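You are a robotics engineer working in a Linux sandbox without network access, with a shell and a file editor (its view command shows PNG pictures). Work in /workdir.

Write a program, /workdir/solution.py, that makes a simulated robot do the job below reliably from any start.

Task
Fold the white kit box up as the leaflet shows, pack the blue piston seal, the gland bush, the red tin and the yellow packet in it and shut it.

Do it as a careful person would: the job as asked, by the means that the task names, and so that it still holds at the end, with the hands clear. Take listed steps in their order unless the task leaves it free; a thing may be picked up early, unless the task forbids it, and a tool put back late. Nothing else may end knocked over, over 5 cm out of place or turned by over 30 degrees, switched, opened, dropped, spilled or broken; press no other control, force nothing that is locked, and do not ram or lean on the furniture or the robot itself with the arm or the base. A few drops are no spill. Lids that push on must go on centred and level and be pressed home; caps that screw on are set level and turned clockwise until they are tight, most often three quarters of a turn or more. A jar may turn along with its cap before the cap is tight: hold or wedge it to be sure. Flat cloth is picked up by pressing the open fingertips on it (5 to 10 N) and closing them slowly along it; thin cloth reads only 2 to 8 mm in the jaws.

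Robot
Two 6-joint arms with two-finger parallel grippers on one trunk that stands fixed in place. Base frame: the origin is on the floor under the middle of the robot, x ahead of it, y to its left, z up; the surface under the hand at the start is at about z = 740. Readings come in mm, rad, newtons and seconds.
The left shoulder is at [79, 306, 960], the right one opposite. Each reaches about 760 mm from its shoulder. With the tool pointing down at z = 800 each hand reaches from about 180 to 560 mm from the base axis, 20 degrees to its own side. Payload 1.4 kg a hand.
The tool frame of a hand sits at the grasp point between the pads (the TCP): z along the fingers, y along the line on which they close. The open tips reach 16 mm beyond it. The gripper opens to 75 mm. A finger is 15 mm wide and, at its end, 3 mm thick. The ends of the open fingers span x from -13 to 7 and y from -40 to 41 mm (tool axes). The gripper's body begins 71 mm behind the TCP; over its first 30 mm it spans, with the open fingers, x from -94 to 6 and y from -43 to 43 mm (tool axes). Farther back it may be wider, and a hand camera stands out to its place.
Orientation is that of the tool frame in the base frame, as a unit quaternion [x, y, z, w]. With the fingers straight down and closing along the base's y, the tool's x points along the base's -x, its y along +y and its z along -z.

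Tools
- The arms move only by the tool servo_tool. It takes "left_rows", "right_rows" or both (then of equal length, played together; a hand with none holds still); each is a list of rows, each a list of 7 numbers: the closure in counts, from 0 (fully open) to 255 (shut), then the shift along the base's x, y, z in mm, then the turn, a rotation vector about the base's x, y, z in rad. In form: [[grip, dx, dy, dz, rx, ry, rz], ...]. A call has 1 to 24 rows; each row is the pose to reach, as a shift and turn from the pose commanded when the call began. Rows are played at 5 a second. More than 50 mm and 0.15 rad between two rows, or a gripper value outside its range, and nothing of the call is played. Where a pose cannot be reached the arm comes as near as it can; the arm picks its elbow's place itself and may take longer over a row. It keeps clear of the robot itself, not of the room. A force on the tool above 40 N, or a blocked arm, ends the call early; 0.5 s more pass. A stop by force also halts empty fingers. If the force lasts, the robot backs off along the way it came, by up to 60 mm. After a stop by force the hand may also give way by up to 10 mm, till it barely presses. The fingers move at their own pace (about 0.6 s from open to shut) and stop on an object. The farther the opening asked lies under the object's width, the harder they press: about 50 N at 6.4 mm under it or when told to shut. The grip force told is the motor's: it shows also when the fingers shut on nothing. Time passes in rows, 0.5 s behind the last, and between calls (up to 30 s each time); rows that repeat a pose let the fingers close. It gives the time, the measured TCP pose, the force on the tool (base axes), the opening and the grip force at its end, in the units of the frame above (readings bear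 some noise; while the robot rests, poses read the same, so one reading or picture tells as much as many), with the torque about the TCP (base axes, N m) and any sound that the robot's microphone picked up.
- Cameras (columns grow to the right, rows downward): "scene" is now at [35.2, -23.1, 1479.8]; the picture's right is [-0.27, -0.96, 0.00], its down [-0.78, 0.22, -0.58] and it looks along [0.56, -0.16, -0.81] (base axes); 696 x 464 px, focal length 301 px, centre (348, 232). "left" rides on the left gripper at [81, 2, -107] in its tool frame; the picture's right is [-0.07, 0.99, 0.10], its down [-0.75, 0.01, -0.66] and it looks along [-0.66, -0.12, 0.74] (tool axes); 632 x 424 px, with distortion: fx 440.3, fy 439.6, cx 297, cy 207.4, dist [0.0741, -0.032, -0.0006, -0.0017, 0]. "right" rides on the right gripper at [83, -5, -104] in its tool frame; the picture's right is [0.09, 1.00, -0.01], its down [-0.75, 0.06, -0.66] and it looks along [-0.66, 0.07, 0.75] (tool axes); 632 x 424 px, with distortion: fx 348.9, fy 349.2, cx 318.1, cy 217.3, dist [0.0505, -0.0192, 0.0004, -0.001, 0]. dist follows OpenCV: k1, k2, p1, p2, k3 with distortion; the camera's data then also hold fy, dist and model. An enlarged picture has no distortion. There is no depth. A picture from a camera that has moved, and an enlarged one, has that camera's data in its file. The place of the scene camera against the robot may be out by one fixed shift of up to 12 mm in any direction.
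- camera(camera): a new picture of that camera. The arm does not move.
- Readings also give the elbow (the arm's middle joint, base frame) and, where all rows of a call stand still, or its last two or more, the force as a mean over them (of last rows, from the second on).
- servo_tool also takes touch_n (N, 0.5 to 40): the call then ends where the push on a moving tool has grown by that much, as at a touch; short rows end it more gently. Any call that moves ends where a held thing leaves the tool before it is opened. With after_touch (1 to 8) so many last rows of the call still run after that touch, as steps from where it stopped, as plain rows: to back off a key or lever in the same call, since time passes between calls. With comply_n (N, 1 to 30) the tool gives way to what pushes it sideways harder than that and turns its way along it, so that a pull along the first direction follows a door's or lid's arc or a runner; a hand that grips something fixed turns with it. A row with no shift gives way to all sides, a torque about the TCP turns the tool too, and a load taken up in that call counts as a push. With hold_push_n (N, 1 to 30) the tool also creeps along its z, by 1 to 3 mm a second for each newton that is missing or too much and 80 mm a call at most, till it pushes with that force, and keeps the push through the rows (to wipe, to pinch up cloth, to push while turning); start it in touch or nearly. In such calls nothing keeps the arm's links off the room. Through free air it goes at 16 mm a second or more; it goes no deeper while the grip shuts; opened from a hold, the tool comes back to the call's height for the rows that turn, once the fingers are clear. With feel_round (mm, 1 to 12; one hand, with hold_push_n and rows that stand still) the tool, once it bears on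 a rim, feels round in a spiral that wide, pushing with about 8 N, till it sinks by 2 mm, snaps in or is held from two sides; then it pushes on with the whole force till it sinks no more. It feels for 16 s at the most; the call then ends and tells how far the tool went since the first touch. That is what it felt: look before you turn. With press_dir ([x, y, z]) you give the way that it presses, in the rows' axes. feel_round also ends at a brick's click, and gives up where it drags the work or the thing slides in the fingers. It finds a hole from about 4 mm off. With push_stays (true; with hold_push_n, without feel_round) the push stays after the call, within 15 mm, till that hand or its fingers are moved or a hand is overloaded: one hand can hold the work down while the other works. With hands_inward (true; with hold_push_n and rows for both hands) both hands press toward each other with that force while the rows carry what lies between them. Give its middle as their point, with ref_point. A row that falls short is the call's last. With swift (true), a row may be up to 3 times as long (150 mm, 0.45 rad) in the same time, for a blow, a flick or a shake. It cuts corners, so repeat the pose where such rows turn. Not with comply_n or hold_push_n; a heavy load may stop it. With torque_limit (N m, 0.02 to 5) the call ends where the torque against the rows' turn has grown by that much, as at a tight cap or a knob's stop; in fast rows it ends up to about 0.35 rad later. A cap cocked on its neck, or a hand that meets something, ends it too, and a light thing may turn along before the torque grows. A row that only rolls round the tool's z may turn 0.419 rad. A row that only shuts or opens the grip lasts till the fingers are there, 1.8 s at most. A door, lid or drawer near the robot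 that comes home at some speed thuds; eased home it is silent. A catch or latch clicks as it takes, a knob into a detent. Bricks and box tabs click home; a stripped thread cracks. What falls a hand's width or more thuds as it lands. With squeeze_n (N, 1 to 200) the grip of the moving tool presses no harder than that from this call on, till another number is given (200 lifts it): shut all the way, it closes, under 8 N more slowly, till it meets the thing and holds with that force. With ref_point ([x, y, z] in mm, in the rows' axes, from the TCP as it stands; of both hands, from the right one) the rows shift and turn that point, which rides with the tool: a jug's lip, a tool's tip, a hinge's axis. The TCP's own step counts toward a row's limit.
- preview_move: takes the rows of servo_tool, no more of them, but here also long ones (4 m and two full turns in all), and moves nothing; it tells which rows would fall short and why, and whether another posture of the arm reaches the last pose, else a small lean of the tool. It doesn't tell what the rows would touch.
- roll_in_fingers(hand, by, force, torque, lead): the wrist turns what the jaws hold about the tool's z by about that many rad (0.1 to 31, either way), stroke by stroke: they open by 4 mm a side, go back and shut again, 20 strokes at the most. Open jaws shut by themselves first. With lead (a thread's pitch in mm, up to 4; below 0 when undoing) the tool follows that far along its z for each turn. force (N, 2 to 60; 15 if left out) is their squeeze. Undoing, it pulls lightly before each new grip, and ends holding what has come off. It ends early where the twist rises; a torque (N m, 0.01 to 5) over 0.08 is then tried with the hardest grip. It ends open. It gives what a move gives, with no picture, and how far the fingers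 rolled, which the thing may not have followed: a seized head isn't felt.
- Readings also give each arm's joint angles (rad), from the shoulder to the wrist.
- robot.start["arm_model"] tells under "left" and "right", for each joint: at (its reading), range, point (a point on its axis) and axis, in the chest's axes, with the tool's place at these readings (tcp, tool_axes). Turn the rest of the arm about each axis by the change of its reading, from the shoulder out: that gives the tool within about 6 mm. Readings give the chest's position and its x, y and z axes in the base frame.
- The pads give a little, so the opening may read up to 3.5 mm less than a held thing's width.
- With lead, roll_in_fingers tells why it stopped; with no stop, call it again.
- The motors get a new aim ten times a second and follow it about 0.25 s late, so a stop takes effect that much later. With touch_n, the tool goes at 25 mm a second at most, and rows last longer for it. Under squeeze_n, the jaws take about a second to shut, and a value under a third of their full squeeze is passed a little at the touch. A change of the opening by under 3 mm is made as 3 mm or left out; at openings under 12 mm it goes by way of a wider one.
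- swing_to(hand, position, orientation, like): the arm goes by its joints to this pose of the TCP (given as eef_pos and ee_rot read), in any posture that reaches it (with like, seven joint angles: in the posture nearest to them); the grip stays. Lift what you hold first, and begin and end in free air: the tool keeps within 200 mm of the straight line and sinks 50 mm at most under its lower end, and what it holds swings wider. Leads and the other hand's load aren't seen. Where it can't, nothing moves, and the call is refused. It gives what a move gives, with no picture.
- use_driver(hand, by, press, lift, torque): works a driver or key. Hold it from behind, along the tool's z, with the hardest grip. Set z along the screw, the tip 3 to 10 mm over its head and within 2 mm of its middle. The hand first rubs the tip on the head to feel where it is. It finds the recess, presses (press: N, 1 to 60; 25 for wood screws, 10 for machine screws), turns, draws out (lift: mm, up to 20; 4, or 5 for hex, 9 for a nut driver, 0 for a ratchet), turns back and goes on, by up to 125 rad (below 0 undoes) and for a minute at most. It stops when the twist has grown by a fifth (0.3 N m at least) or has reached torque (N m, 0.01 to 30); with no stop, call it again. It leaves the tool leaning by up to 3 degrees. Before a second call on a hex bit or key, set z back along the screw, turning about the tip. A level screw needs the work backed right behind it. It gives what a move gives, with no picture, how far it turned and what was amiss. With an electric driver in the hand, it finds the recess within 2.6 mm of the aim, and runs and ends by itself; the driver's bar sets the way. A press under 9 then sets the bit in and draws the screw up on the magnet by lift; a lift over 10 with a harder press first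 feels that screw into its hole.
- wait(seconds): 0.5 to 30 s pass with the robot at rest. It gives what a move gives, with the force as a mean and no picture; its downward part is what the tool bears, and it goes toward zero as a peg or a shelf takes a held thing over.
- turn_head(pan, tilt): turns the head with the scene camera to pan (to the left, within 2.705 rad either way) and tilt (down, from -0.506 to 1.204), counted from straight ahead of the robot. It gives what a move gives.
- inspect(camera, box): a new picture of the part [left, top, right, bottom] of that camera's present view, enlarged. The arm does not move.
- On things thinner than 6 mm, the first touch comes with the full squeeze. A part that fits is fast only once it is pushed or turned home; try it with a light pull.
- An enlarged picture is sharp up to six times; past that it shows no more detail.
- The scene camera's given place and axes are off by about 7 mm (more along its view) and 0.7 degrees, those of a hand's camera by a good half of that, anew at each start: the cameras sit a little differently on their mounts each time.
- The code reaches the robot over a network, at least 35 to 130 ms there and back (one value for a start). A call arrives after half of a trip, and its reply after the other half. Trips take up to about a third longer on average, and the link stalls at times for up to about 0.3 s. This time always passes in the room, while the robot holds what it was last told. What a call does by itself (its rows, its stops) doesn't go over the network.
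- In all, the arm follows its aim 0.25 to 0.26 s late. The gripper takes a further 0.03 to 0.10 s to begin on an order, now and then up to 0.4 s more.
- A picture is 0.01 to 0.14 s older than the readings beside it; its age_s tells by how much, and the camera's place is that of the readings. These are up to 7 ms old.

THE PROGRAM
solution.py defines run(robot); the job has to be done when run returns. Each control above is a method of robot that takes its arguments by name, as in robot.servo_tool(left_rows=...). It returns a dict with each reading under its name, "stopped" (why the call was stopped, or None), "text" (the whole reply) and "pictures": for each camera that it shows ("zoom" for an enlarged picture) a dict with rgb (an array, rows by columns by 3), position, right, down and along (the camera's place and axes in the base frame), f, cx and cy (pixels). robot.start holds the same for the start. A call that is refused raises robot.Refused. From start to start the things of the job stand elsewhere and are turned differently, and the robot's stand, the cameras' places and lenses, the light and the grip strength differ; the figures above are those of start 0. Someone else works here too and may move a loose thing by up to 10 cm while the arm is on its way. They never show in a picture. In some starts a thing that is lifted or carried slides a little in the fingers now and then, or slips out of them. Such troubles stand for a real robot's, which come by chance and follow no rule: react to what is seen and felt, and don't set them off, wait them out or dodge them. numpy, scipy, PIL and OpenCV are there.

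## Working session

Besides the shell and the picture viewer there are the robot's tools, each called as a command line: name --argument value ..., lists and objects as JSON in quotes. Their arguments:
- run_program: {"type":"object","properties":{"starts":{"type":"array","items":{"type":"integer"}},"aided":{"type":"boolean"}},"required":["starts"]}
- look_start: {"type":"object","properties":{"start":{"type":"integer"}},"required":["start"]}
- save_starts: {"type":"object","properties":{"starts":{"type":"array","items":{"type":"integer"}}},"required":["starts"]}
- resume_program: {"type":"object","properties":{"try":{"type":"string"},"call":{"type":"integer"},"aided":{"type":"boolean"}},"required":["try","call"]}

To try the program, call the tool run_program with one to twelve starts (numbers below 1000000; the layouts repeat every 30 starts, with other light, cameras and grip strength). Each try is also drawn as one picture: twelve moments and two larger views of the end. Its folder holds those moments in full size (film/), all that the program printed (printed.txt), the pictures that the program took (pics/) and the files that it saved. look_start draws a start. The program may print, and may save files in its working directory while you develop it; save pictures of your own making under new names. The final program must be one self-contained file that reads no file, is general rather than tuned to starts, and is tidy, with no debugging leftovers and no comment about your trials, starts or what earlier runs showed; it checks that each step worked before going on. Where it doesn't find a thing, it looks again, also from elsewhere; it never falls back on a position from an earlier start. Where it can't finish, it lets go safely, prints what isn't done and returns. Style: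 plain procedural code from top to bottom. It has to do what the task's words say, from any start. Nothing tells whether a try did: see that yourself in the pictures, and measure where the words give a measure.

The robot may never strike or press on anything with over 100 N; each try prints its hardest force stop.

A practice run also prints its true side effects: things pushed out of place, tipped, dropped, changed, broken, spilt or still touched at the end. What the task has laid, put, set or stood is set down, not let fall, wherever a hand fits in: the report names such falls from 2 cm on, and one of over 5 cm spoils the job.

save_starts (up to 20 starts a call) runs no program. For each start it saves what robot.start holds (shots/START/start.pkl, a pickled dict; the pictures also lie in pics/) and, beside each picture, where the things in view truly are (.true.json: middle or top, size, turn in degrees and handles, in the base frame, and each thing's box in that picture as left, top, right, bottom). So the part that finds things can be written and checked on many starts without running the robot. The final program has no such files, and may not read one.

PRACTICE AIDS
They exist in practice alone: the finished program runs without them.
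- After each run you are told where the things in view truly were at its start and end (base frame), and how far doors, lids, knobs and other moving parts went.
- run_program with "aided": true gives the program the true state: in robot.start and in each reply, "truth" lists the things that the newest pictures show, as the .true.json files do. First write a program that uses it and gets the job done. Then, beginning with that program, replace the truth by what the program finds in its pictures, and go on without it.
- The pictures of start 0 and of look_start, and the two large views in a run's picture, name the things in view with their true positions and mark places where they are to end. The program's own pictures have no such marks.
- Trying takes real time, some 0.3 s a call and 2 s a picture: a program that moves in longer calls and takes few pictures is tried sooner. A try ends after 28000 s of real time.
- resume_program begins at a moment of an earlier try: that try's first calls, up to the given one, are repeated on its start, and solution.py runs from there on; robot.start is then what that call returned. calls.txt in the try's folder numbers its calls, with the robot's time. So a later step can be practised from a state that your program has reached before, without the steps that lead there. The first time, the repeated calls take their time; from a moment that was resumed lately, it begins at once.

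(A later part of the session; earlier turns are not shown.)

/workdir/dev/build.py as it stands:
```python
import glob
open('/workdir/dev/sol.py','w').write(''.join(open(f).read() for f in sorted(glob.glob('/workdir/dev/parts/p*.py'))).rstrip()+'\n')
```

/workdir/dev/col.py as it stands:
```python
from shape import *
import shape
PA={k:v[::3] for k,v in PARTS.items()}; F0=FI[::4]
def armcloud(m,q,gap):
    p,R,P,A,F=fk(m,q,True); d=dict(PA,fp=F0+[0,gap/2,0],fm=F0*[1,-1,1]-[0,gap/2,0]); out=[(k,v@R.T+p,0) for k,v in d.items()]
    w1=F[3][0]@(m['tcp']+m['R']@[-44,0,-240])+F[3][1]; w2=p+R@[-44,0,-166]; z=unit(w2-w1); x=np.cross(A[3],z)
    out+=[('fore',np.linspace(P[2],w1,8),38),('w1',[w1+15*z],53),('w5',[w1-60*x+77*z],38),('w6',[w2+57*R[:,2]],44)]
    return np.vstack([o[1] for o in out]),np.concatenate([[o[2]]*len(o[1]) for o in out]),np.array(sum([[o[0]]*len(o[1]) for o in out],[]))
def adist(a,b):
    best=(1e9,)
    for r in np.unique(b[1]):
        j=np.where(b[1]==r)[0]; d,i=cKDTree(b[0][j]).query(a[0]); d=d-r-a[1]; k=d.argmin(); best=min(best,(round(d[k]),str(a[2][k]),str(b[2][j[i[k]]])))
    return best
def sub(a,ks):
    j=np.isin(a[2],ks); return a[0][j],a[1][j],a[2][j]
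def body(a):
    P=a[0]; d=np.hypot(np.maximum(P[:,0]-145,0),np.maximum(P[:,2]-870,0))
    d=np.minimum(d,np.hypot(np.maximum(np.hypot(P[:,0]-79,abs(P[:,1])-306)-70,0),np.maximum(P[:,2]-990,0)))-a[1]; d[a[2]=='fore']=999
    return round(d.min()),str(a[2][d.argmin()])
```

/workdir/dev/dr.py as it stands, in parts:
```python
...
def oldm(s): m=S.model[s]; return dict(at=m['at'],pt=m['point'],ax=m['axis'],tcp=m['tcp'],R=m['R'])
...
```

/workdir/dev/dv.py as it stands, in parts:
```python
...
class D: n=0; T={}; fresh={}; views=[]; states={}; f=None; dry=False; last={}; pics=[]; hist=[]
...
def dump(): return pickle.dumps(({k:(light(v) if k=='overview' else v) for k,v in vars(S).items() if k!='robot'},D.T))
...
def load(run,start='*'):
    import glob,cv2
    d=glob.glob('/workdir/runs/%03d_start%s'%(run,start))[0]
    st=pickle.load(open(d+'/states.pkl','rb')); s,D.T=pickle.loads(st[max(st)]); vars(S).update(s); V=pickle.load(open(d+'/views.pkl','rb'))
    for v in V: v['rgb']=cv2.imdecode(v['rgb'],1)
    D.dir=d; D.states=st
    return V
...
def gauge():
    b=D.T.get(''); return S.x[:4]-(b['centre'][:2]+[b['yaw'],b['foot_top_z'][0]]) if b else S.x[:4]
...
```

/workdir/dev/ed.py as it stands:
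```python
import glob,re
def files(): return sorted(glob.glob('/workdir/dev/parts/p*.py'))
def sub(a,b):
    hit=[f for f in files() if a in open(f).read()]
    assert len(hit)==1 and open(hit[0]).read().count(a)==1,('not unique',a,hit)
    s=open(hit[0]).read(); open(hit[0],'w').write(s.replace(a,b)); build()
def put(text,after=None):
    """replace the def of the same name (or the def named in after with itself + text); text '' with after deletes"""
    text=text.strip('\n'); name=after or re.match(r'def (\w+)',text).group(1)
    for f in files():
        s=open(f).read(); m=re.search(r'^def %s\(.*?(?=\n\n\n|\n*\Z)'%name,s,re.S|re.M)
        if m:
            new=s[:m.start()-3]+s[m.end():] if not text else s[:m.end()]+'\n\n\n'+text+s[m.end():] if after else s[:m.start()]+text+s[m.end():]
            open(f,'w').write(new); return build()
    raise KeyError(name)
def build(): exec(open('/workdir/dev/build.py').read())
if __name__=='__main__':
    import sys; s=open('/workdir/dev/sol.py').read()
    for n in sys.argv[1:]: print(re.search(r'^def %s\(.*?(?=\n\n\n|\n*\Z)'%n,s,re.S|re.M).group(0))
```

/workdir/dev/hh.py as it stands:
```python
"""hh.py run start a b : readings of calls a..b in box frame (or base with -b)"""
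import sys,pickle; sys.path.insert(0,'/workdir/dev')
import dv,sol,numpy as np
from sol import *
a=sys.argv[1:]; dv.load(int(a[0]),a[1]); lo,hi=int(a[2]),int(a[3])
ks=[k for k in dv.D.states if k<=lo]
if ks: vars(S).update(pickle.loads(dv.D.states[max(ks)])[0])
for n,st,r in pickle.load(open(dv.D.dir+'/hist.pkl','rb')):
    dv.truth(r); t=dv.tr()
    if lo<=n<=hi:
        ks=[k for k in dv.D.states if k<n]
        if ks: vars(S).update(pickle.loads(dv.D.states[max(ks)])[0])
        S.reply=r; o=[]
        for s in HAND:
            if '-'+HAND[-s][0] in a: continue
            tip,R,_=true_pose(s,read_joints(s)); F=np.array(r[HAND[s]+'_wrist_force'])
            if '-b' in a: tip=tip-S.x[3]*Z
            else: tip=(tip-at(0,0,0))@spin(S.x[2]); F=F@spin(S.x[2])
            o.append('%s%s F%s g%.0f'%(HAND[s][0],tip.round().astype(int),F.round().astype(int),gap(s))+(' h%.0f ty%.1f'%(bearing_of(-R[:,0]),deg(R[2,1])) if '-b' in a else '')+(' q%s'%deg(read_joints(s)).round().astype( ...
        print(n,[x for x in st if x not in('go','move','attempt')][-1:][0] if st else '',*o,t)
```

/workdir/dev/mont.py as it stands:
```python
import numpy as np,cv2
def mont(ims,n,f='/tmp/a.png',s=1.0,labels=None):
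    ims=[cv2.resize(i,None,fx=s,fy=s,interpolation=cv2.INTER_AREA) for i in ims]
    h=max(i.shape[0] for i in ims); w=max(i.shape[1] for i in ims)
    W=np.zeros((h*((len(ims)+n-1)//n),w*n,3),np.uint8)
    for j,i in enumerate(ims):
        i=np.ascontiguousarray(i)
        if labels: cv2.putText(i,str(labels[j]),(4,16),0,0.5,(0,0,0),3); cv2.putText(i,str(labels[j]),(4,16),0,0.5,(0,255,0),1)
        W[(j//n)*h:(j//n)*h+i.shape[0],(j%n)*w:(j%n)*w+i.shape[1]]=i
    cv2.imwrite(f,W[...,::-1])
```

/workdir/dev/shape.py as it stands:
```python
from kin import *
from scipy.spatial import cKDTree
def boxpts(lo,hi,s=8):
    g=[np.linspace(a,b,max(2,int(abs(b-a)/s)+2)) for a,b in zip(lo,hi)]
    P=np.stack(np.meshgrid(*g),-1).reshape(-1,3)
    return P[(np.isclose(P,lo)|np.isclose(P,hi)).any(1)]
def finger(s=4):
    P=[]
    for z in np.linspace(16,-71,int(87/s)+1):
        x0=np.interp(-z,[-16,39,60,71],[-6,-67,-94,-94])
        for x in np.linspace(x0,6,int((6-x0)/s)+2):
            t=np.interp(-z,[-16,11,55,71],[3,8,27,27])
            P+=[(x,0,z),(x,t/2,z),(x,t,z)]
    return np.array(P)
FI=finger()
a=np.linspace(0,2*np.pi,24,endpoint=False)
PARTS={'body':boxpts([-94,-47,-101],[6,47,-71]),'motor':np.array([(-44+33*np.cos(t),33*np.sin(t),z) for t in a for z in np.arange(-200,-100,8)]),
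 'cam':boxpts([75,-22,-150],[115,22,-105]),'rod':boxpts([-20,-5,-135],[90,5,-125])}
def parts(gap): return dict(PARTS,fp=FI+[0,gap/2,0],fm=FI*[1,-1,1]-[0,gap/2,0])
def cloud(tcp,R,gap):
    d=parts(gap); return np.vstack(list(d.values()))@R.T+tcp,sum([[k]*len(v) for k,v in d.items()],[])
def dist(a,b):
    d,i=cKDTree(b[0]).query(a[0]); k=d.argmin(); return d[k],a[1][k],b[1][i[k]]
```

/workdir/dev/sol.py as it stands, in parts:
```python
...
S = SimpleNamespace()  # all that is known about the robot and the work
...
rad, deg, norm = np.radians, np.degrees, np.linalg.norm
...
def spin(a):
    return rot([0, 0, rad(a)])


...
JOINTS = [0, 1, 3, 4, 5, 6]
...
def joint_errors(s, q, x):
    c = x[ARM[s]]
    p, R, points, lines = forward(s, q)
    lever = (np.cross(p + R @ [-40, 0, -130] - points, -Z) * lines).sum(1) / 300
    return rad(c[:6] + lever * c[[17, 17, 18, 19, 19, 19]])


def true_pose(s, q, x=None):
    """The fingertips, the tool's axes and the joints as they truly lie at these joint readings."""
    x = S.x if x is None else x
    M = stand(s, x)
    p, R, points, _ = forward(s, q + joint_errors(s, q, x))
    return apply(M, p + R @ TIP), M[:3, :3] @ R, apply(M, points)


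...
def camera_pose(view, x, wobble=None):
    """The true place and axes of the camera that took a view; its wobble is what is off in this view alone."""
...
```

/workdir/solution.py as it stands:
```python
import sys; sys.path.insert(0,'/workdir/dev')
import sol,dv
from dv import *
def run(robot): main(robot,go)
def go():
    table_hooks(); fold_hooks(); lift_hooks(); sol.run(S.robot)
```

```bash
cd /workdir && python3 dev/hh.py 84 3 950 995 | cut -c1-170; python3 dev/hh.py 84 35 724 749 | cut -c1-170;  python3 dev/hh.py 84 14 526 545 -b -q| cut -c1-220
```

```text
951 against_stop l[-22 -50  98] F[-2 -3  0] g48 r[-16  83  28] F[0 4 0] g0 [340, -48, -92, 0] Lid65
953 against_stop l[-21 -33  92] F[ 1 -1  3] g48 r[-16  79  29] F[-1  2  0] g0 [339, -48, -92, 0] Fl83
955 against_stop l[-17   1  94] F[-2 -6  5] g48 r[-14  58  29] F[-1  6 -2] g0 [313, -50, -93, 0] B78 Lid51 Fl137
957 against_stop l[-16   8  94] F[ 0 -1  1] g48 r[-12  48  29] F[ 0  3 -1] g0 [302, -52, -92, 0] Fl155
959 against_stop l[-17   2  85] F[-6 -8 14] g48 r[-12  49  29] F[1 4 1] g0 [302, -52, -92, 0] B76 Lid61
961 against_stop l[-21 -47 100] F[-1  0  0] g48 r[-18  73  29] F[ 0 -1 -1] g0 [247, -47, -86, 2] B70 Lid43 Fl138
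963 against_stop l[-21 -27  93] F[-1 -2  3] g48 r[-16  63  30] F[0 2 0] g0 [247, -47, -86, 0] B54 Lid61 Fl143
965 against_stop l[-21  31 105] F[-2 -1  2] g48 r[-12  24  36] F[1 2 0] g0 [252, -52, -85, 0] B45 Lid55 Fl168
967 against_stop l[-20  26 103] F[-1  0  3] g48 r[-14  27  35] F[-1  2  1] g0 [252, -53, -85, 0] B36 Lid70 Fl170
969 against_stop l[-20  24  97] F[-3 -2 12] g50 r[-15  28  36] F[-1  3  0] g0 [252, -53, -85, 0] LB97 RB96 B26 Lid86
971 against_stop l[-17   7  93] F[-2  0  1] g47 r[-15  31  35] F[0 1 0] g0 [252, -53, -85, 0] LB105 RB102 B33 Lid82 Fl161
973 against_stop l[-21 -44 101] F[-2 -1  0] g47 r[-18  72  28] F[ 0 -1 -1] g0 [246, -52, -85, 8] LB89 RB90 B58 Lid50 Fl141
975 against_stop l[-18 -23  96] F[ 0 -1  2] g47 r[-17  61  30] F[-1  2 -1] g0 [246, -52, -84, 2] B51 Lid59 Fl147
977 against_stop l[-21  29 104] F[-1 -4  3] g48 r[-12  17  36] F[ 1  3 -1] g0 [244, -53, -85, 0] B42 Lid55 Fl170
979 against_stop l[-21  24  99] F[ 1 -2  2] g48 r[-13  20  35] F[0 3 0] g0 [243, -53, -85, 0] B30 Lid75
981 against_stop l[-20  20  94] F[-5 -4 16] g50 r[-13  19  36] F[-1  3  0] g0 [243, -53, -85, 0] LB95 RB94 B21 Lid88
983 against_stop l[-8  2 92] F[1 2 2] g47 r[-18  74  28] F[0 0 0] g0 [238, -59, -86, 1] LB102 RB99 B24 Fl164
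985 against_stop l[-8 -3 90] F[-3  3 12] g48 r[-18  77  30] F[-1  1 -1] g0 [238, -60, -86, 1] LB106 RB103 Fl161
987 against_stop l[ -5 -27  80] F[-1  0 13] g65 r[-18  77  30] F[ 1 -1 -1] g0 [238, -60, -86, 0] RB105 B26 Lid86 Fl117
989 shut_lid l[ -5 -27  78] F[-4  0 21] g65 r[-17  66  31] F[0 1 0] g0 [238, -60, -86, 0] LB108 B23 Lid88
991 shut_lid l[-10 -27  70] F[-3  0 25] g65 r[-14  48  34] F[-1  2  0] g0 [238, -60, -86, 0] LB111 RB110 B20 Lid91 LW97 RW98
993 shut_lid l[-18 -38  48] F[ 1 -2 16] g64 r[161 115 150] F[ 0 -2  0] g0 [236, -51, -89, 0] LB128 RB134 B0 Lid120 LW120 RW116
995 shut_lid l[-23 -54 128] F[ 0  0 -2] g63 r[162 115 150] F[ 0  0 -1] g0 [223, -172, -141, 25] 
725 shut_lid l[-23 -57 101] F[0 0 1] g65 r[163  66 109] F[-1 -4  0] g0 [334, -11, -82, 0] 
727 shut_lid l[-23 -57 101] F[0 1 1] g65 r[-19  84  30] F[ 0  4 -1] g0 [333, -11, -82, 0] RB90 B90
729 against_stop l[-24 -51  97] F[ 0 -1  1] g48 r[-19  84  30] F[ 0  3 -1] g0 [331, -11, -82, 0] Lid66
731 against_stop l[-23 -37  89] F[ 0 -1  2] g48 r[-18  79  29] F[0 2 1] g0 [331, -11, -82, 0] B88 Lid69 Fl83
733 against_stop l[-23 -26  84] F[-1 -9  5] g49 r[-17  76  29] F[ 0  9 -2] g0 [328, -13, -82, 0] B85 Lid74 Fl115
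735 against_stop l[-23 -31  67] F[ 0 -6  3] g49 r[-17  75  29] F[0 7 0] g0 [328, -13, -82, 0] Lid82 Fl113
737 against_stop l[-24 -34  53] F[-1 -6  3] g49 r[-17  75  29] F[0 8 1] g0 [328, -13, -82, 0] B87 Lid88 LW95
739 against_stop l[-22 -38  56] F[0 0 2] g49 r[-18  80  29] F[ 1 -2  0] g0 [328, -13, -82, 0] Lid86 Fl112
741 against_stop l[-25 -48  54] F[-2 -1  1] g65 r[-18  80  29] F[ 0 -1  0] g0 [321, -12, -81, 0] Lid91 Fl89
743 shut_lid l[-26 -50  50] F[-4  0 12] g65 r[-18  70  30] F[-1  2 -1] g0 [321, -12, -81, 0] B88 Lid94 Fl85
745 shut_lid l[-28 -51  48] F[-1  0 19] g65 r[-17  69  31] F[ 0  6 -1] g0 [321, -12, -81, 0] 
747 shut_lid l[-28 -51  48] F[-3  0 19] g65 r[158 113 148] F[ 0  0 -1] g0 [321, -12, -81, 0] 
749 shut_lid l[-20 -49 132] F[ 0  1 -1] g65 r[158 113 149] F[0 1 0] g0 [321, -13, -81, 0] 
526 raise_lid l[331  32   1] F[ 0  0 24] g0 h-71 ty1.5 q[ 43  29 131 -13  74 -25] r[410 -94 120] F[ 3 -1  0] g20 h92 ty-1.1 q[  9  22 119  18  29 -68] [352, -4, -90, 0] B86
528 raise_lid l[331  32   1] F[-1  0 23] g0 h-71 ty1.5 q[ 43  29 131 -13  74 -25] r[410 -94 120] F[ 4 -1 -1] g20 h92 ty-1.0 q[  9  22 119  19  29 -68] [352, -4, -90, 0] 
530 twist_wings l[331  32   1] F[-1  0 24] g0 h-71 ty1.5 q[ 43  29 131 -13  74 -25] r[481 -98 108] F[-3  2  0] g2 h40 ty26.2 q[  4  58  65  70  18 -76] [352, -4, -90, 0] B61 RW1
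532 twist_wings l[484 126 108] F[-3 -1 -1] g50 h-24 ty-26.0 q[  3  40 101  11  19 -36] r[481 -98 109] F[-2  1  1] g2 h39 ty26.5 q[  4  58  65  71  18 -76] [351, -4, -90, 0] Lid2
534 twist_wings l[489 105 109] F[ 3  1 -1] g50 h-37 ty-25.1 q[  5  54  72  54  16 -68] r[481 -98 109] F[ 0 -1  1] g2 h39 ty26.4 q[  4  58  65  70  18 -76] [351, -4, -90, 0] 
536 let_go l[486 105 106] F[0 0 0] g64 h-36 ty-25.7 q[  5  54  73  52  16 -66] r[481 -98 109] F[0 0 0] g2 h39 ty26.5 q[  4  59  65  71  18 -76] [351, -4, -90, 0] 
537 let_go l[490 104 111] F[-3  0  1] g64 h-37 ty-24.8 q[  5  54  71  54  16 -68] r[481 -98 109] F[ 0 -1  0] g2 h39 ty26.5 q[  4  59  65  71  18 -76] [351, -4, -90, 0] 
539 let_go l[490 104 111] F[-2 -1  2] g64 h-38 ty-24.7 q[  5  54  72  54  16 -68] r[481 -98 109] F[0 0 0] g16 h39 ty26.5 q[  4  58  65  70  18 -76] [336, 1, -95, 4] B48
540 let_go l[490 104 111] F[-1 -1  1] g64 h-38 ty-24.7 q[  5  54  72  54  16 -68] r[481 -98 109] F[-4  1  1] g16 h39 ty26.2 q[  4  58  65  70  18 -76] [336, 1, -95, 4] 
545 hold l[352   6  94] F[-1  1  6] g6 h-71 ty2.3 q[ 41  14 131 -11  69 -22] r[ 498 -107  123] F[ 2 -2  2] g17 h36 ty23.6 q[  2  58  64  70  15 -77] [356, -178, -36, 28] B28 Lid79 LW-37 RW34
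```

```bash
cd /workdir && ls runs/084_start14/film; python3 - <<'E'
import sys,pickle; sys.path.insert(0,'/workdir/dev')
import dv,sol,numpy as np,cv2,glob
from sol import *
from mont import mont
V=dv.load(84,14)
print(true_pose(-1,rad([5,54,72,54,16,-68]))[2], S.x[3])
W=[v for v in V if 535<v['n']<544 and v['side']==0]
f=sorted(glob.glob('/workdir/runs/084_start14/film/*'))
ims=[cv2.resize(cv2.imread(x)[...,::-1],(696,464)) for x in (f[-4],f[-2],f[-1])]
mont([V[0]['rgb']]+ims,2,s=.9)
E
```

```text
00_0s.png
01_21s.png
02_42s.png
03_76s.png
04_101s.png
05_132s.png
06_156s.png
07_215s.png
08_268s.png
09_375s.png
10_440s.png
11_503s.png
[[  69.3  298.6  920.2]
 [  88.8  296.9  961.3]
 [ 301.1  280.3 1117.3]
 [ 531.6  264.8 1016.1]
 [ 565.4  263.2  939.3]
 [ 522.9  232.7  930.9]] 736.7821080715462
```

View /tmp/a.png

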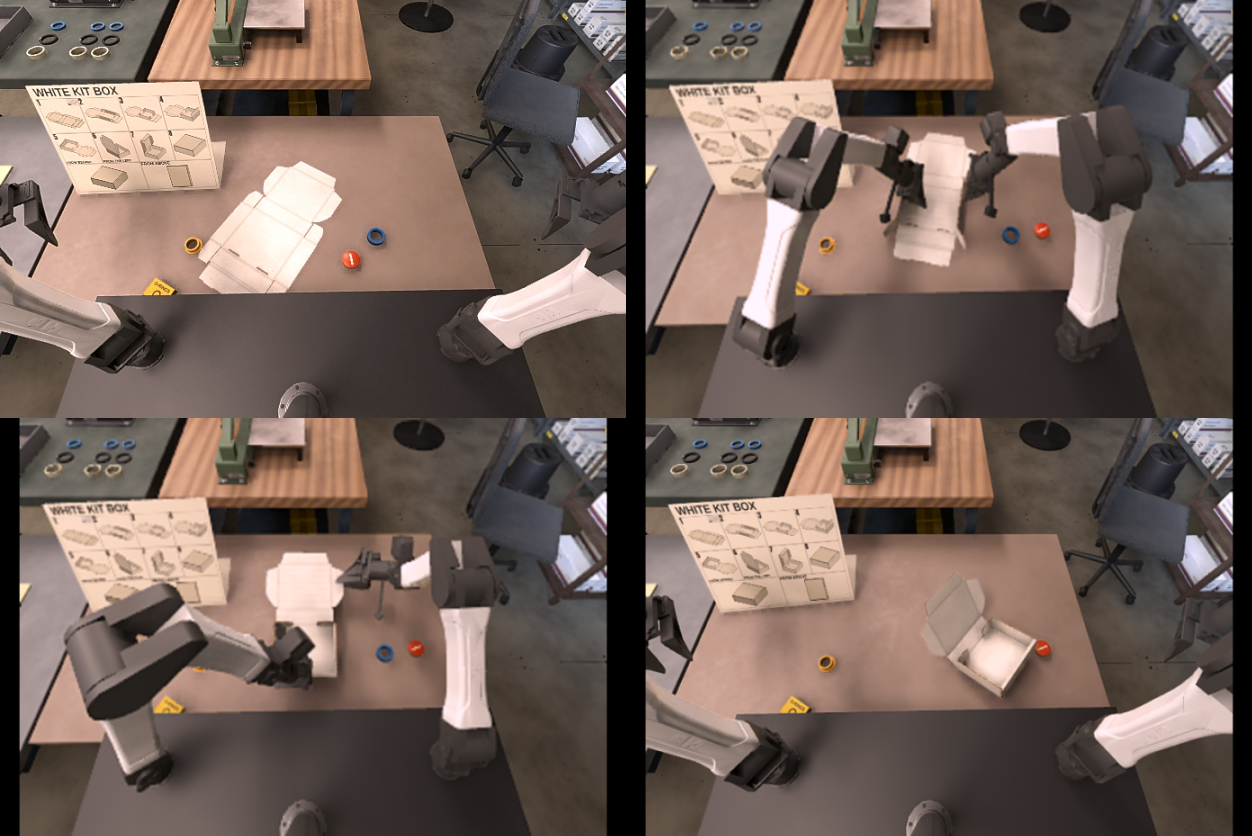

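```bash
cd /workdir && ls shots | tr '\n' ' '; python3 - <<'E'
import json,glob
for n in range(30):
    for f in sorted(glob.glob(f'/workdir/shots/{n}/pics/*scene*.true.json')):
        d=json.load(open(f)); d=d if isinstance(d,list) else d.get('things',d)
        L=[t for t in d if 'leaf' in t['name']]
        if n==14: print(L, [t['name'] for t in d if 'kit' not in t['name']])
        for t in L: print(n,t['centre'],t['yaw'],end=' | ')
E
python3 dev/ed.py map_table
```

```text
0 1 10 11 12 13 14 15 16 17 18 19 2 20 21 22 23 24 25 26 27 28 29 3 30 31 32 33 34 35 36 37 38 39 4 5 6 7 8 9 [] ['blue piston seal', 'gland bush', 'red tin', 'yellow packet']
def map_table(view):
    """Find the bare table top: the smooth patch of one colour round the blank."""
    rgb, shows = plan_view(view, PLAN, 0)
    light = np.log(cv2.GaussianBlur(rgb, (0, 0), 1) + 25)
    blank = covered(outlines(S.x))
    beside = shows & (abs(depth(blank) + 40) < 20)
    change = light - np.median(light[beside], 0)
    slope = np.hypot(*np.gradient(light, axis=(0, 1))).max(2)
    bare = morph((slope < .008 + 2 * np.median(slope[beside])) & (abs(change).max(2) < .7), cv2.MORPH_OPEN, 4)
    labels = label(bare)[0]
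    top = blank.copy()
    for k in np.unique(labels[bare & beside]):
        tint = np.median(change[(labels == k) & beside], 0)
        top |= (labels == k) & (np.ptp(tint) + abs(tint).max() / 3 < (.3 if (labels == k).sum() > 1500 else .08))
    hull = covered([cv2.convexHull(PLAN[top].astype(np.float32))[:, 0]])
    S.top = depth(binary_fill_holes(morph(top, cv2.MORPH_CLOSE, 14)) | hull & ~shows) + 8
```

```bash
cd /workdir && python3 - <<'E'
import json,glob,pickle,sys
sys.path.insert(0,'dev'); import dv
L={}
for f in glob.glob('/workdir/shots/*/pics/*.true.json'):
    d=json.load(open(f)); d=d if isinstance(d,list) else d.get('things',d)
    for t in d:
        if 'leaf' in t['name']: L[int(f.split('/')[3])%30]=t
for f in glob.glob('/workdir/runs/0[6-8]*/states.pkl'):
    st=pickle.load(open(f,'rb')); T=pickle.loads(st[max(st)])[1]
    if 'leaflet' in T: L.setdefault(int(f.split('/')[3].split('start')[1])%30,T['leaflet'])
print(L[14])
print(' | '.join('%d %s %d'%(k,[round(x) for x in L[k]['centre']],L[k]['yaw']) for k in sorted(L)))
pickle.dump(L,open('dev/leaf.pkl','wb'))
E
```

```text
Traceback (most recent call last):
  File "<stdin>", line 9, in <module>
TypeError: a bytes-like object is required, not 'tuple'
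```

```bash
cd /workdir && python3 - <<'E'
import json,glob,pickle,sys
sys.path.insert(0,'dev'); import dv
L={}
for f in glob.glob('/workdir/shots/*/pics/*.true.json'):
    d=json.load(open(f)); d=d if isinstance(d,list) else d.get('things',d)
    for t in d:
        if 'leaf' in t['name']: L[int(f.split('/')[3])%30]=t
for f in glob.glob('/workdir/runs/0[7-8]*/states.pkl'):
    st=pickle.load(open(f,'rb')); T=pickle.loads(st[max(st)])[1]
    if 'leaflet' in T: L.setdefault(int(f.split('/')[3].split('start')[1])%30,T['leaflet'])
print(L[14])
print(' | '.join('%d %s %d'%(k,[round(x) for x in L[k]['centre'][:2]],L[k]['yaw']) for k in sorted(L)))
pickle.dump(L,open('dev/leaf.pkl','wb'))
E
```

```text
{'name': 'leaflet', 'centre': [597.0, 466.0, 873.0], 'size': [420.0, 193.0, 265.0], 'yaw': -87.0, 'tilt': 0, 'foot_top_z': [740.0, 1005.0]}
0 [818, 182] -91 | 1 [674, 485] -80 | 2 [713, 409] -84 | 3 [831, 178] -101 | 4 [674, 562] -73 | 5 [627, 431] -72 | 6 [391, 662] -54 | 7 [740, 440] -81 | 8 [821, 171] -93 | 9 [728, 472] -80 | 10 [672, 418] -81 | 12 [857, 337] -89 | 14 [597, 466] -87 | 18 [742, 201] -97 | 24 [690, 560] -71 | 25 [739, 282] -89
```

```bash
cd /workdir && cat > dev/lf.py <<'E'
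import sys,pickle,glob; sys.path.insert(0,'/workdir/dev')
import dv,sol,numpy as np,dr
from sol import *
from col import armcloud
L=pickle.load(open('/workdir/dev/leaf.pkl','rb'))
def dist(t,P,r):
    Q=(P-[*t['centre'][:2],t['foot_top_z'][0]])@spin(t['yaw']); a=np.array([-96,0]); d=np.array([57,265.]); u=np.clip((Q[:,1:]-a)@d/(d@d),0,1)
    return np.hypot(norm(Q[:,1:]-a-u[:,None]*d,axis=1),np.maximum(abs(Q[:,0])-210,0))-r
if __name__=='__main__':
  for d in sorted(sum([glob.glob('/workdir/runs/%03d_start*'%int(r)) for r in sys.argv[1:]],[])):
    n=int(d.split('start')[1]); dv.load(int(d.split('/')[-1][:3]),n); t=L.get(n%30) or dv.D.T.get('leaflet')
    if not t: print(n,'?',end=' '); continue
    B={}
    for k,st,r in pickle.load(open(d+'/hist.pkl','rb')):
        q=np.array(r['left_joint angles'])[JOINTS]; c=armcloud(dr.oldm(-1),q+joint_errors(-1,q,S.x),r['left_finger_gap']); e=dist(t,c[0],c[1]); tag=[x for x in st if x not in('go','move','attempt','travel')][-1]
        B[tag]=min(B.get(tag,(999,)),(round(e.min()),str(c[2][e.argmin()]),k))
    print(n,{k:v for k,v in B.items() if v[0]<35} or '',end=' ')
E
python3 - <<'E'
import sys,pickle; sys.path.insert(0,'/workdir/dev')
import dv,sol,numpy as np
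from sol import *
v=dv.load(84,14)[0]; eye,R=camera_pose(v,S.x)
for u,h in [((26,86),265),((199,82),265),((220,189),0),((77,193),0),((226,142),0)]:
    d=R@[(u[0]/.9-v['cx'])/v['f'],(u[1]/.9-v['cy'])/v['f'],1]; p=eye+d*(S.x[3]+h-eye[2])/d[2]; print((p-[597,466,S.x[3]])@spin(-87),end='')
print(dv.gauge())
E
python3 dev/lf.py 84 83 75
```

```text
[-215.9   31.7  265. ][198.3  33.5 265. ][ 195.6 -110.2    0. ][-228.1 -106.2    0. ][195.7  80.1   0. ][ 13.3 201.  -51.   -3.2]
0  10 {'calibrate': (-6, 'w5', 72), 'twist_wings': (23, 'w5', 223)} 14 {'slide': (-21, 'w5', 79), 'calibrate': (-4, 'w1', 108)} 18 {'calibrate': (0, 'fp', 62)} 24  25 {'calibrate': (0, 'fp', 57)} 3  6 {'pick': (-14, 'w5', 368), 'settle': (-8, 'w5', 367), 'put': (-6, 'w5', 371)} 0  1 {'calibrate': (20, 'w5', 186), 'twist_wings': (17, 'w5', 552)} 10 {'calibrate': (-7, 'w5', 115)} 12  14 {'slide': (-24, 'w5', 177), 'calibrate': (-17, 'w5', 245), 'hold': (28, 'w5', 475), 'fold_side': (25, 'w5', 312), 'crank': (29, 'motor', 643), 'fold_ears': (28, 'w5', 471), 'twist_wings': (-25, 'w1', 597), 'fold_wing': (19, 'w5', 641)} 18 {'calibrate': (0, 'fp', 131)} 2 {'calibrate': (-6, 'w5', 107)} 3  7 {'slide': (33, 'body', 63)} 9  10 {'slide': (0, 'w5', 59), 'calibrate': (-16, 'w5', 129), 'twist_wings': (14, 'w5', 459)} 14 {'slide': (-23, 'w5', 135), 'calibrate': (-27, 'w1', 177), 'hold': (21, 'w5', 409), 'fold_side': (25, 'w1', 244), 'fold_ears': (21, 'w5', 405), 'twist_wings': (-14, 'w5', 532), 'let_go': (-16, 'w5', 536)} 3  30  31 {'slide': (34, 'w5', 136), 'calibrate': (12, 'w5', 190), 'twist_wings': (18, 'w5', 537)} 32 {'calibrate': (-9, 'w5', 119)} 34  35 {'calibrate': (-12, 'w5', 72), 'crank': (24, 'body', 446), 'twist_wings': (-1, 'w5', 401), 'fold_wing': (21, 'body', 444)} 38  41 ? 42  7 {'slide': (26, 'body',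 87), 'calibrate': (25, 'fp', 155)} 
```

```bash
cd /workdir && sed -i 's/\[57,265.\]/[141,265.]/; s/v\[0\]<35/v[0]<45/' dev/lf.py && python3 dev/lf.py 84 83 75; grep -h leant runs/07[4-9]*/log.txt runs/08*/log.txt | cut -c1-70 | tr '\n' ';'; grep -l leant runs/07[4-9]*/log.txt runs/08*/log.txt; python3 dev/ed.py route advance_blank slide; sed -n '/^def route/,$p' dev/parts/p4.py | grep -n "^def\|^[A-Z]"; grep -n "^def\|^[A-Z]" dev/parts/p4.py
```

```text
0  10 {'calibrate': (9, 'fp', 72)} 14 {'slide': (40, 'w5', 79), 'calibrate': (-9, 'w5', 105)} 18 {'calibrate': (2, 'fp', 62)} 24  25 {'calibrate': (17, 'fp', 57)} 3  6 {'pick': (17, 'w5', 368), 'settle': (28, 'w5', 367), 'put': (33, 'w5', 371)} 0  1  10 {'calibrate': (9, 'fp', 115)} 12  14 {'slide': (38, 'w5', 177), 'calibrate': (4, 'w5', 245), 'crank': (40, 'body', 643), 'twist_wings': (-14, 'w5', 597), 'fold_wing': (29, 'body', 641)} 18 {'calibrate': (4, 'fp', 131)} 2 {'calibrate': (10, 'fp', 107)} 3 {'pick': (38, 'fp', 128)} 7  9  10 {'calibrate': (3, 'fp', 129)} 14 {'slide': (38, 'w5', 135), 'calibrate': (-13, 'w5', 177), 'fold_side': (37, 'w5', 244), 'twist_wings': (-8, 'w5', 534), 'let_go': (-8, 'w5', 537)} 3 {'pick': (39, 'fm', 110), 'settle': (41, 'fm', 108)} 30  31  32 {'calibrate': (7, 'fp', 119)} 34  35 {'calibrate': (6, 'fp', 72), 'fold_wing': (43, 'body', 444)} 38  41 ? 42  7  NOTE 80 the left forearm leant on something, up to 5 N;NOTE 372 the left forearm leant on something, up to 10 N;NOTE 597 the left forearm leant on something, up to 8 N;NOTE 534 the left forearm leant on something, up to 19 N;runs/075_start14/log.txt
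runs/075_start6/log.txt
runs/083_start14/log.txt
runs/084_start14/log.txt
def route(goal):
    """The strokes that bring the blank to the goal: its poses in each, and the point of its edge that is pushed."""
    pose, turn, strokes = S.x[:3], wrap(goal[2] - S.x[2]), []
    shifts = np.stack(np.meshgrid(*[np.arange(-240, 241, 20)] * 2, [0]), -1).reshape(-1, 1, 3)
    count = int(abs(turn) / 48) + (abs(turn) > 4)
    for _ in range(count):
        options = []
        for x, y, pivot in [(129, -90, 176), (118, 210, -60)]:
            edge, poses = (x * np.sign(turn * y), y), swung(pose, pivot, turn / count)
            border = np.vstack([placed(p, EDGES[::9, 1:3]) for p in poses[::2]]) + shifts[..., :2]
            tips = np.array([placed(p, (1.15 * edge[0], y)) for p in poses]) + shifts[..., :2]
            stretch = np.min([abs(norm(tips - shoulder(s), axis=2) - 400).max(1) for s in HAND], 0)
            lack = [(8 - S.top[cells(border)].min(1)) / 2, 30 - S.top[cells(tips)].min(1), stretch - 150,
                    255 - tips[..., 0].min(1)]
            cost = 24 * np.maximum(lack, 0).sum(0) + (150 * shifts.any(2) + norm(shifts, axis=2)
                                                      + norm((poses[-1] + shifts - goal)[..., :2], axis=2))[:, 0]
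            options.append((cost.min(), poses + shifts[cost.argmin()], edge))
        _, poses, edge = min(options, key=lambda option: option[0])
        strokes += [(np.linspace(pose, poses[0], 7), None)] * bool(norm(poses[0] - pose) > 1) + [(poses, edge)]
        pose = poses[-1]
    return strokes + [(np.linspace(pose, [*goal[:2], pose[2]], 7), None)] * bool(norm(pose[:2] - goal[:2]) > 12)
def advance_blank(strokes):
    """Clear the way for these strokes and the room for folding, then make the first stroke."""
    swept = [placed(pose, panel[3]) for poses, _ in strokes for pose in poses for panel in PANELS.values()]
    swept += [placed(poses[0], edge * np.array([[1, .8], [1.3, .8], [1.3, 1.2], [1, 1.2]])) for poses, edge in strokes if edge]
    needed = work_room(S.place) | work_room(S.lid_place, -90) | covered(swept)
    for name in sorted(PARTS, key=lambda name: -abs(S.parts[name][1])):
        if depth(needed)[cells(S.parts[name])] > -30:
            stand_back(-hand_for(name))
            set_aside(name, needed)
    if strokes:
        slide(*strokes[0])
        see_blank()
def slide(poses, edge):
    """Make a stroke with shut fingertips: along the table against the blank's edge, or pressed on its floor."""
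    if edge:
        outs = [26, *np.linspace(4, -6 - .3 * np.ptp(poses[:, 2]), 7)]
        spots = [placed(pose, (edge[0] + np.sign(edge[0]) * out, edge[1])) for pose, out in zip(poses[[0, *range(7)]], outs)]
    else:
        spots = [placed(poses[0] + u * (poses[-1] - poses[0]), (0, 25)) for u in np.linspace(0, 1.02, 7)]
    tips, force, path = np.array([above(*spot, 1 if edge else 4) for spot in spots]), 3.5 if edge else 12, []
    s = min(HAND, key=lambda k: abs(norm(spots - shoulder(k), axis=1) - 400).max())
    for tip, way in zip(tips, unit(np.gradient(tips, axis=0))):
        reach = tip[:2] - shoulder(s)
        lean = np.interp(norm(reach), [240, 400, 470, 660], [-27, 0, 0, 40])
        while trunk_room(s, tip, upright(bearing_of(reach), lean)) < 0 and lean > -36:
            lean -= 3
        path.append((tip, upright(bearing_of(reach), lean), 0, force * (.55 * way - Z)))
    (first, R), (last, Q) = path[0][:2], path[-1][:2]
    stand_back(-s)
    go(s, *rise(s, 70))
    travel(s, first + 60 * Z, R, 0)
    go(s, (first + 12 * Z, R), (first, R), (first, R, 0, -force * Z), *path, path[-1], (last, Q, 0, -force * Z),
       (last, Q), (last - 6 * way + 20 * Z, Q), speed=11)
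    S.x[:3] = poses[-1]
    stand_back(s)
1:def route(goal):
24:def slide(poses, edge):
49:def work_room(pose, front=-190):
53:def advance_blank(strokes):
7:PARTS = {
15:def disc(radius):
19:def morph(mask, operation, radius):
23:def cells(xy):
29:def covered(outlines):
36:def outlines(x):
40:def depth(mask):
45:def map_table(view):
63:def see_parts(view, middle=(440, 0), half=(330, 600)):
105:def find_parts(names):
126:CORNERS = np.array([(x, k * y, z) for k in (-1, 1)  # of the gripper's body and its camera, from the fingertips
130:def shoulder(s):
134:def trunk_room(s, tip, R):
141:def posture(s, tip, R):
148:def travel(s, tip, R, opening=None, speed=45):
162:def settle(s):
170:def approach(s, name, place, leans=(15, 0, 28, -15, -27, 40, -36, -45), across=None, limit=np.inf):
190:def long_side(name):
194:def look_closely(s, name):
216:def check_grip(s, name):
221:def pick(s, name, R):
236:def put(s, name, tip, R, height):
251:def hand_for(name):
255:def draw_near(s, name):
267:def set_aside(name, needed):
292:def placed(pose, points):
297:def choose_place():
305:def swung(pose, pivot, turn):
311:def route(goal):
334:def slide(poses, edge):
359:def work_room(pose, front=-190):
363:def advance_blank(strokes):
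```

```bash
cd /workdir && wc dev/parts/*.py
```

```text
  382  2027 14387 dev/parts/p1.py
  301  2340 15519 dev/parts/p2.py
  148   920  6368 dev/parts/p3.py
  374  2552 18305 dev/parts/p4.py
  211  1695  9920 dev/parts/p5.py
  112   940  5771 dev/parts/p6.py
   89   680  4545 dev/parts/p7.py
  178   738  6033 dev/parts/p8.py
   35   131  1213 dev/parts/p9.py
 1830 12023 82061 total
```

```bash
cd /workdir && cat dev/parts/p7.py
```

```text
# ---------------------------------------------------------------- packing and shutting

SPOTS = {"blue piston seal": (35, 30), "gland bush": (-36, 30), "red tin": (36, -28), "yellow packet": (-37, -28)}
TRAY = np.stack(np.meshgrid(np.arange(-76, 77, 1.5), np.arange(-58, 64, 1.5)), -1)


def see_packed():
    """Which points of TRAY are covered by something coloured."""
    rgb, shows = plan_view(take(0, np.vstack(outlines(S.x)[:3])), placed(S.x[:3], TRAY), 18)
    light = np.log(cv2.GaussianBlur(rgb, (0, 0), 1) + 12)
    warmth = light[..., 0] - light[..., 2]
    return binary_fill_holes(morph(shows & (abs(warmth - np.median(warmth)) > .4), cv2.MORPH_OPEN, 1))


def free_spot(name, taken):
    """The part's corner of the tray or, if something has come to lie there, the freest place near a corner."""
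    spots = [np.add(spot, (x, y)) for spot in SPOTS.values() for x in (-6, 0, 6) for y in (-6, 0, 6)]
    return min(spots, key=lambda spot: (norm(TRAY[taken] - spot, axis=1) < 26).sum() + norm(spot - SPOTS[name]))


def carry_in(name, spot):
    """Take a part from the table and set it down in the tray."""
    s, (x, y) = hand_for(name), spot
    lean = 15 * (y > 0)
    stand_back(-s)
    look_closely(s, name)
    if approach(s, name, S.parts[name], [lean], long_side(name), 100) is None:
        set_aside(name, work_room(S.x))
        look_closely(s, name)
    R = approach(s, name, S.parts[name], [lean], long_side(name))
    if R is None:
        raise Stuck(f"the {name} is out of reach")
    pick(s, name, R)
    go(s, *rise(s, 42), speed=20)
    travel(s, at(s * 185, -10, 48), upright(S.x[2] + 90, lean), speed=30)
    check_grip(s, name)
    look()
    put(s, name, at(x, y, 11), upright(S.x[2] + 90, lean), 70)
    go(s, (at(s * 185, -10, 80), aim(s)[1]))


def at_corner(s, back, lid, y, lean, opening, push=(0, 0), shift=(0, 0)):
    """A waypoint with open jaws round the corner of lid and flap, one fingertip on the lid at y."""
    R = spin(S.x[2]) @ rot(rad([lean, 0, 0])) @ axes([-s * sn(36), 0, -cs(36)], [s, 0, 0])
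    tip = apply(lid_frame(back, lid), [s * 20, y, 0]) + [0, *shift] - opening / 2 * np.array([0, cs(lean), sn(lean)])
    return at(*tip), R, opening, along(0, *push)


def swing_lid_over(s):
    """Bring the lid over the tray while the other hand holds that down by a corner."""
    back, lid, R = angle("back"), angle("lid"), tool([s * sn(40), 0, -cs(40)], [s, -.45, 0])
    if back + lid > 130:
        go(s, *rise(s, 150), *[at_corner(s, back, lid, 236, 0, 65, shift=(0, z)) for z in (50, 0)], speed=20)
        return
    go(-s, *rise(-s, 120), (at(-s * 150, -70, 120), R, 0), *[(at(-s * 70, -70, z), R) for z in (90, 58, 47)],
       (at(-s * 70, -70, 47), R, 0, -14 * Z), speed=25)
    go(s, *rise(s, 190), at_corner(s, back, lid, 258, 15, 65, shift=(15, 60)),
       at_corner(s, back, lid, 258, 10, 65, shift=(15, -20)), speed=25)
    for step in [(55, 0, 258, 5, 65, (-.5, 0), (0, -20)), (75, 0, 258, 0, 65, (-.7, 0), (0, -20)),
                 (90, 3, 236, 0, 65, (-1, 0)), (90, 20, 236, 0, 65, (-1.5, -1.5)), (90, 40, 236, 0, 65, (-.5, -1.5)),
                 (90, 62, 236, 0, 65, (0, -1.3))]:
        if step[0] + step[1] > back + lid:
            go(s, at_corner(s, *step), speed=12)
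    go(-s, aim(-s), (at(-s * 90, -70, 70), R), (at(-s * 170, -50, 110), R), speed=20, ramp=5)


def shut_lid(s):
    """Bend the flap under against the other hand, lower it behind the front wall and press the lid home."""
    def against_stop(lid, y, lean, opening, push):
        move({s: [at_corner(s, 90, lid, y, lean, opening, push)], -s: [(stop, R, 0, along(0, -push[0], 0))]}, speed=6)

    swing_lid_over(s)
    stop, R = at(s * 18, 83, 32), tool([s * sn(42), -.2, -cs(42)], [-s, -.25, 0])
    go(-s, *rise(-s, 110), (at(-s * 160, 115, 110), R, 0), (at(-s * 40, 115, 70), R), (at(s * 20, 110, 32), R), (stop, R),
       speed=25)
    for force in (8, 10, 12):
        for step in [(62, 232, 0, 48, (0, -1.3)), (64, 220, 2, 48, (3, -1.3)), (66, 208, 4, 48, (force, -1.3)),
                     (74, 208, 12, 48, (force, -2)), (81, 208, 19, 48, (force, -2.5))]:
            against_stop(*step)
        if tip_now(s)[2] < aim(s)[0][2] + 7:
            break
    against_stop(81, 212, 14, 48, (0, -2.5))
    against_stop(83, 212, 0, 65, (0, -4))
    for force in (8, 16):
        move({s: [at_corner(s, 90, 90, 212, -3, 65, (0, -force))] * 2, -s: [(stop, R, 0, along(0, -force / 3, 0))]}, speed=6)
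    go(-s, (at(s * 20, 110, 32), R), (at(-s * 160, 115, 150), R))
    go(s, *rise(s, 130))
```

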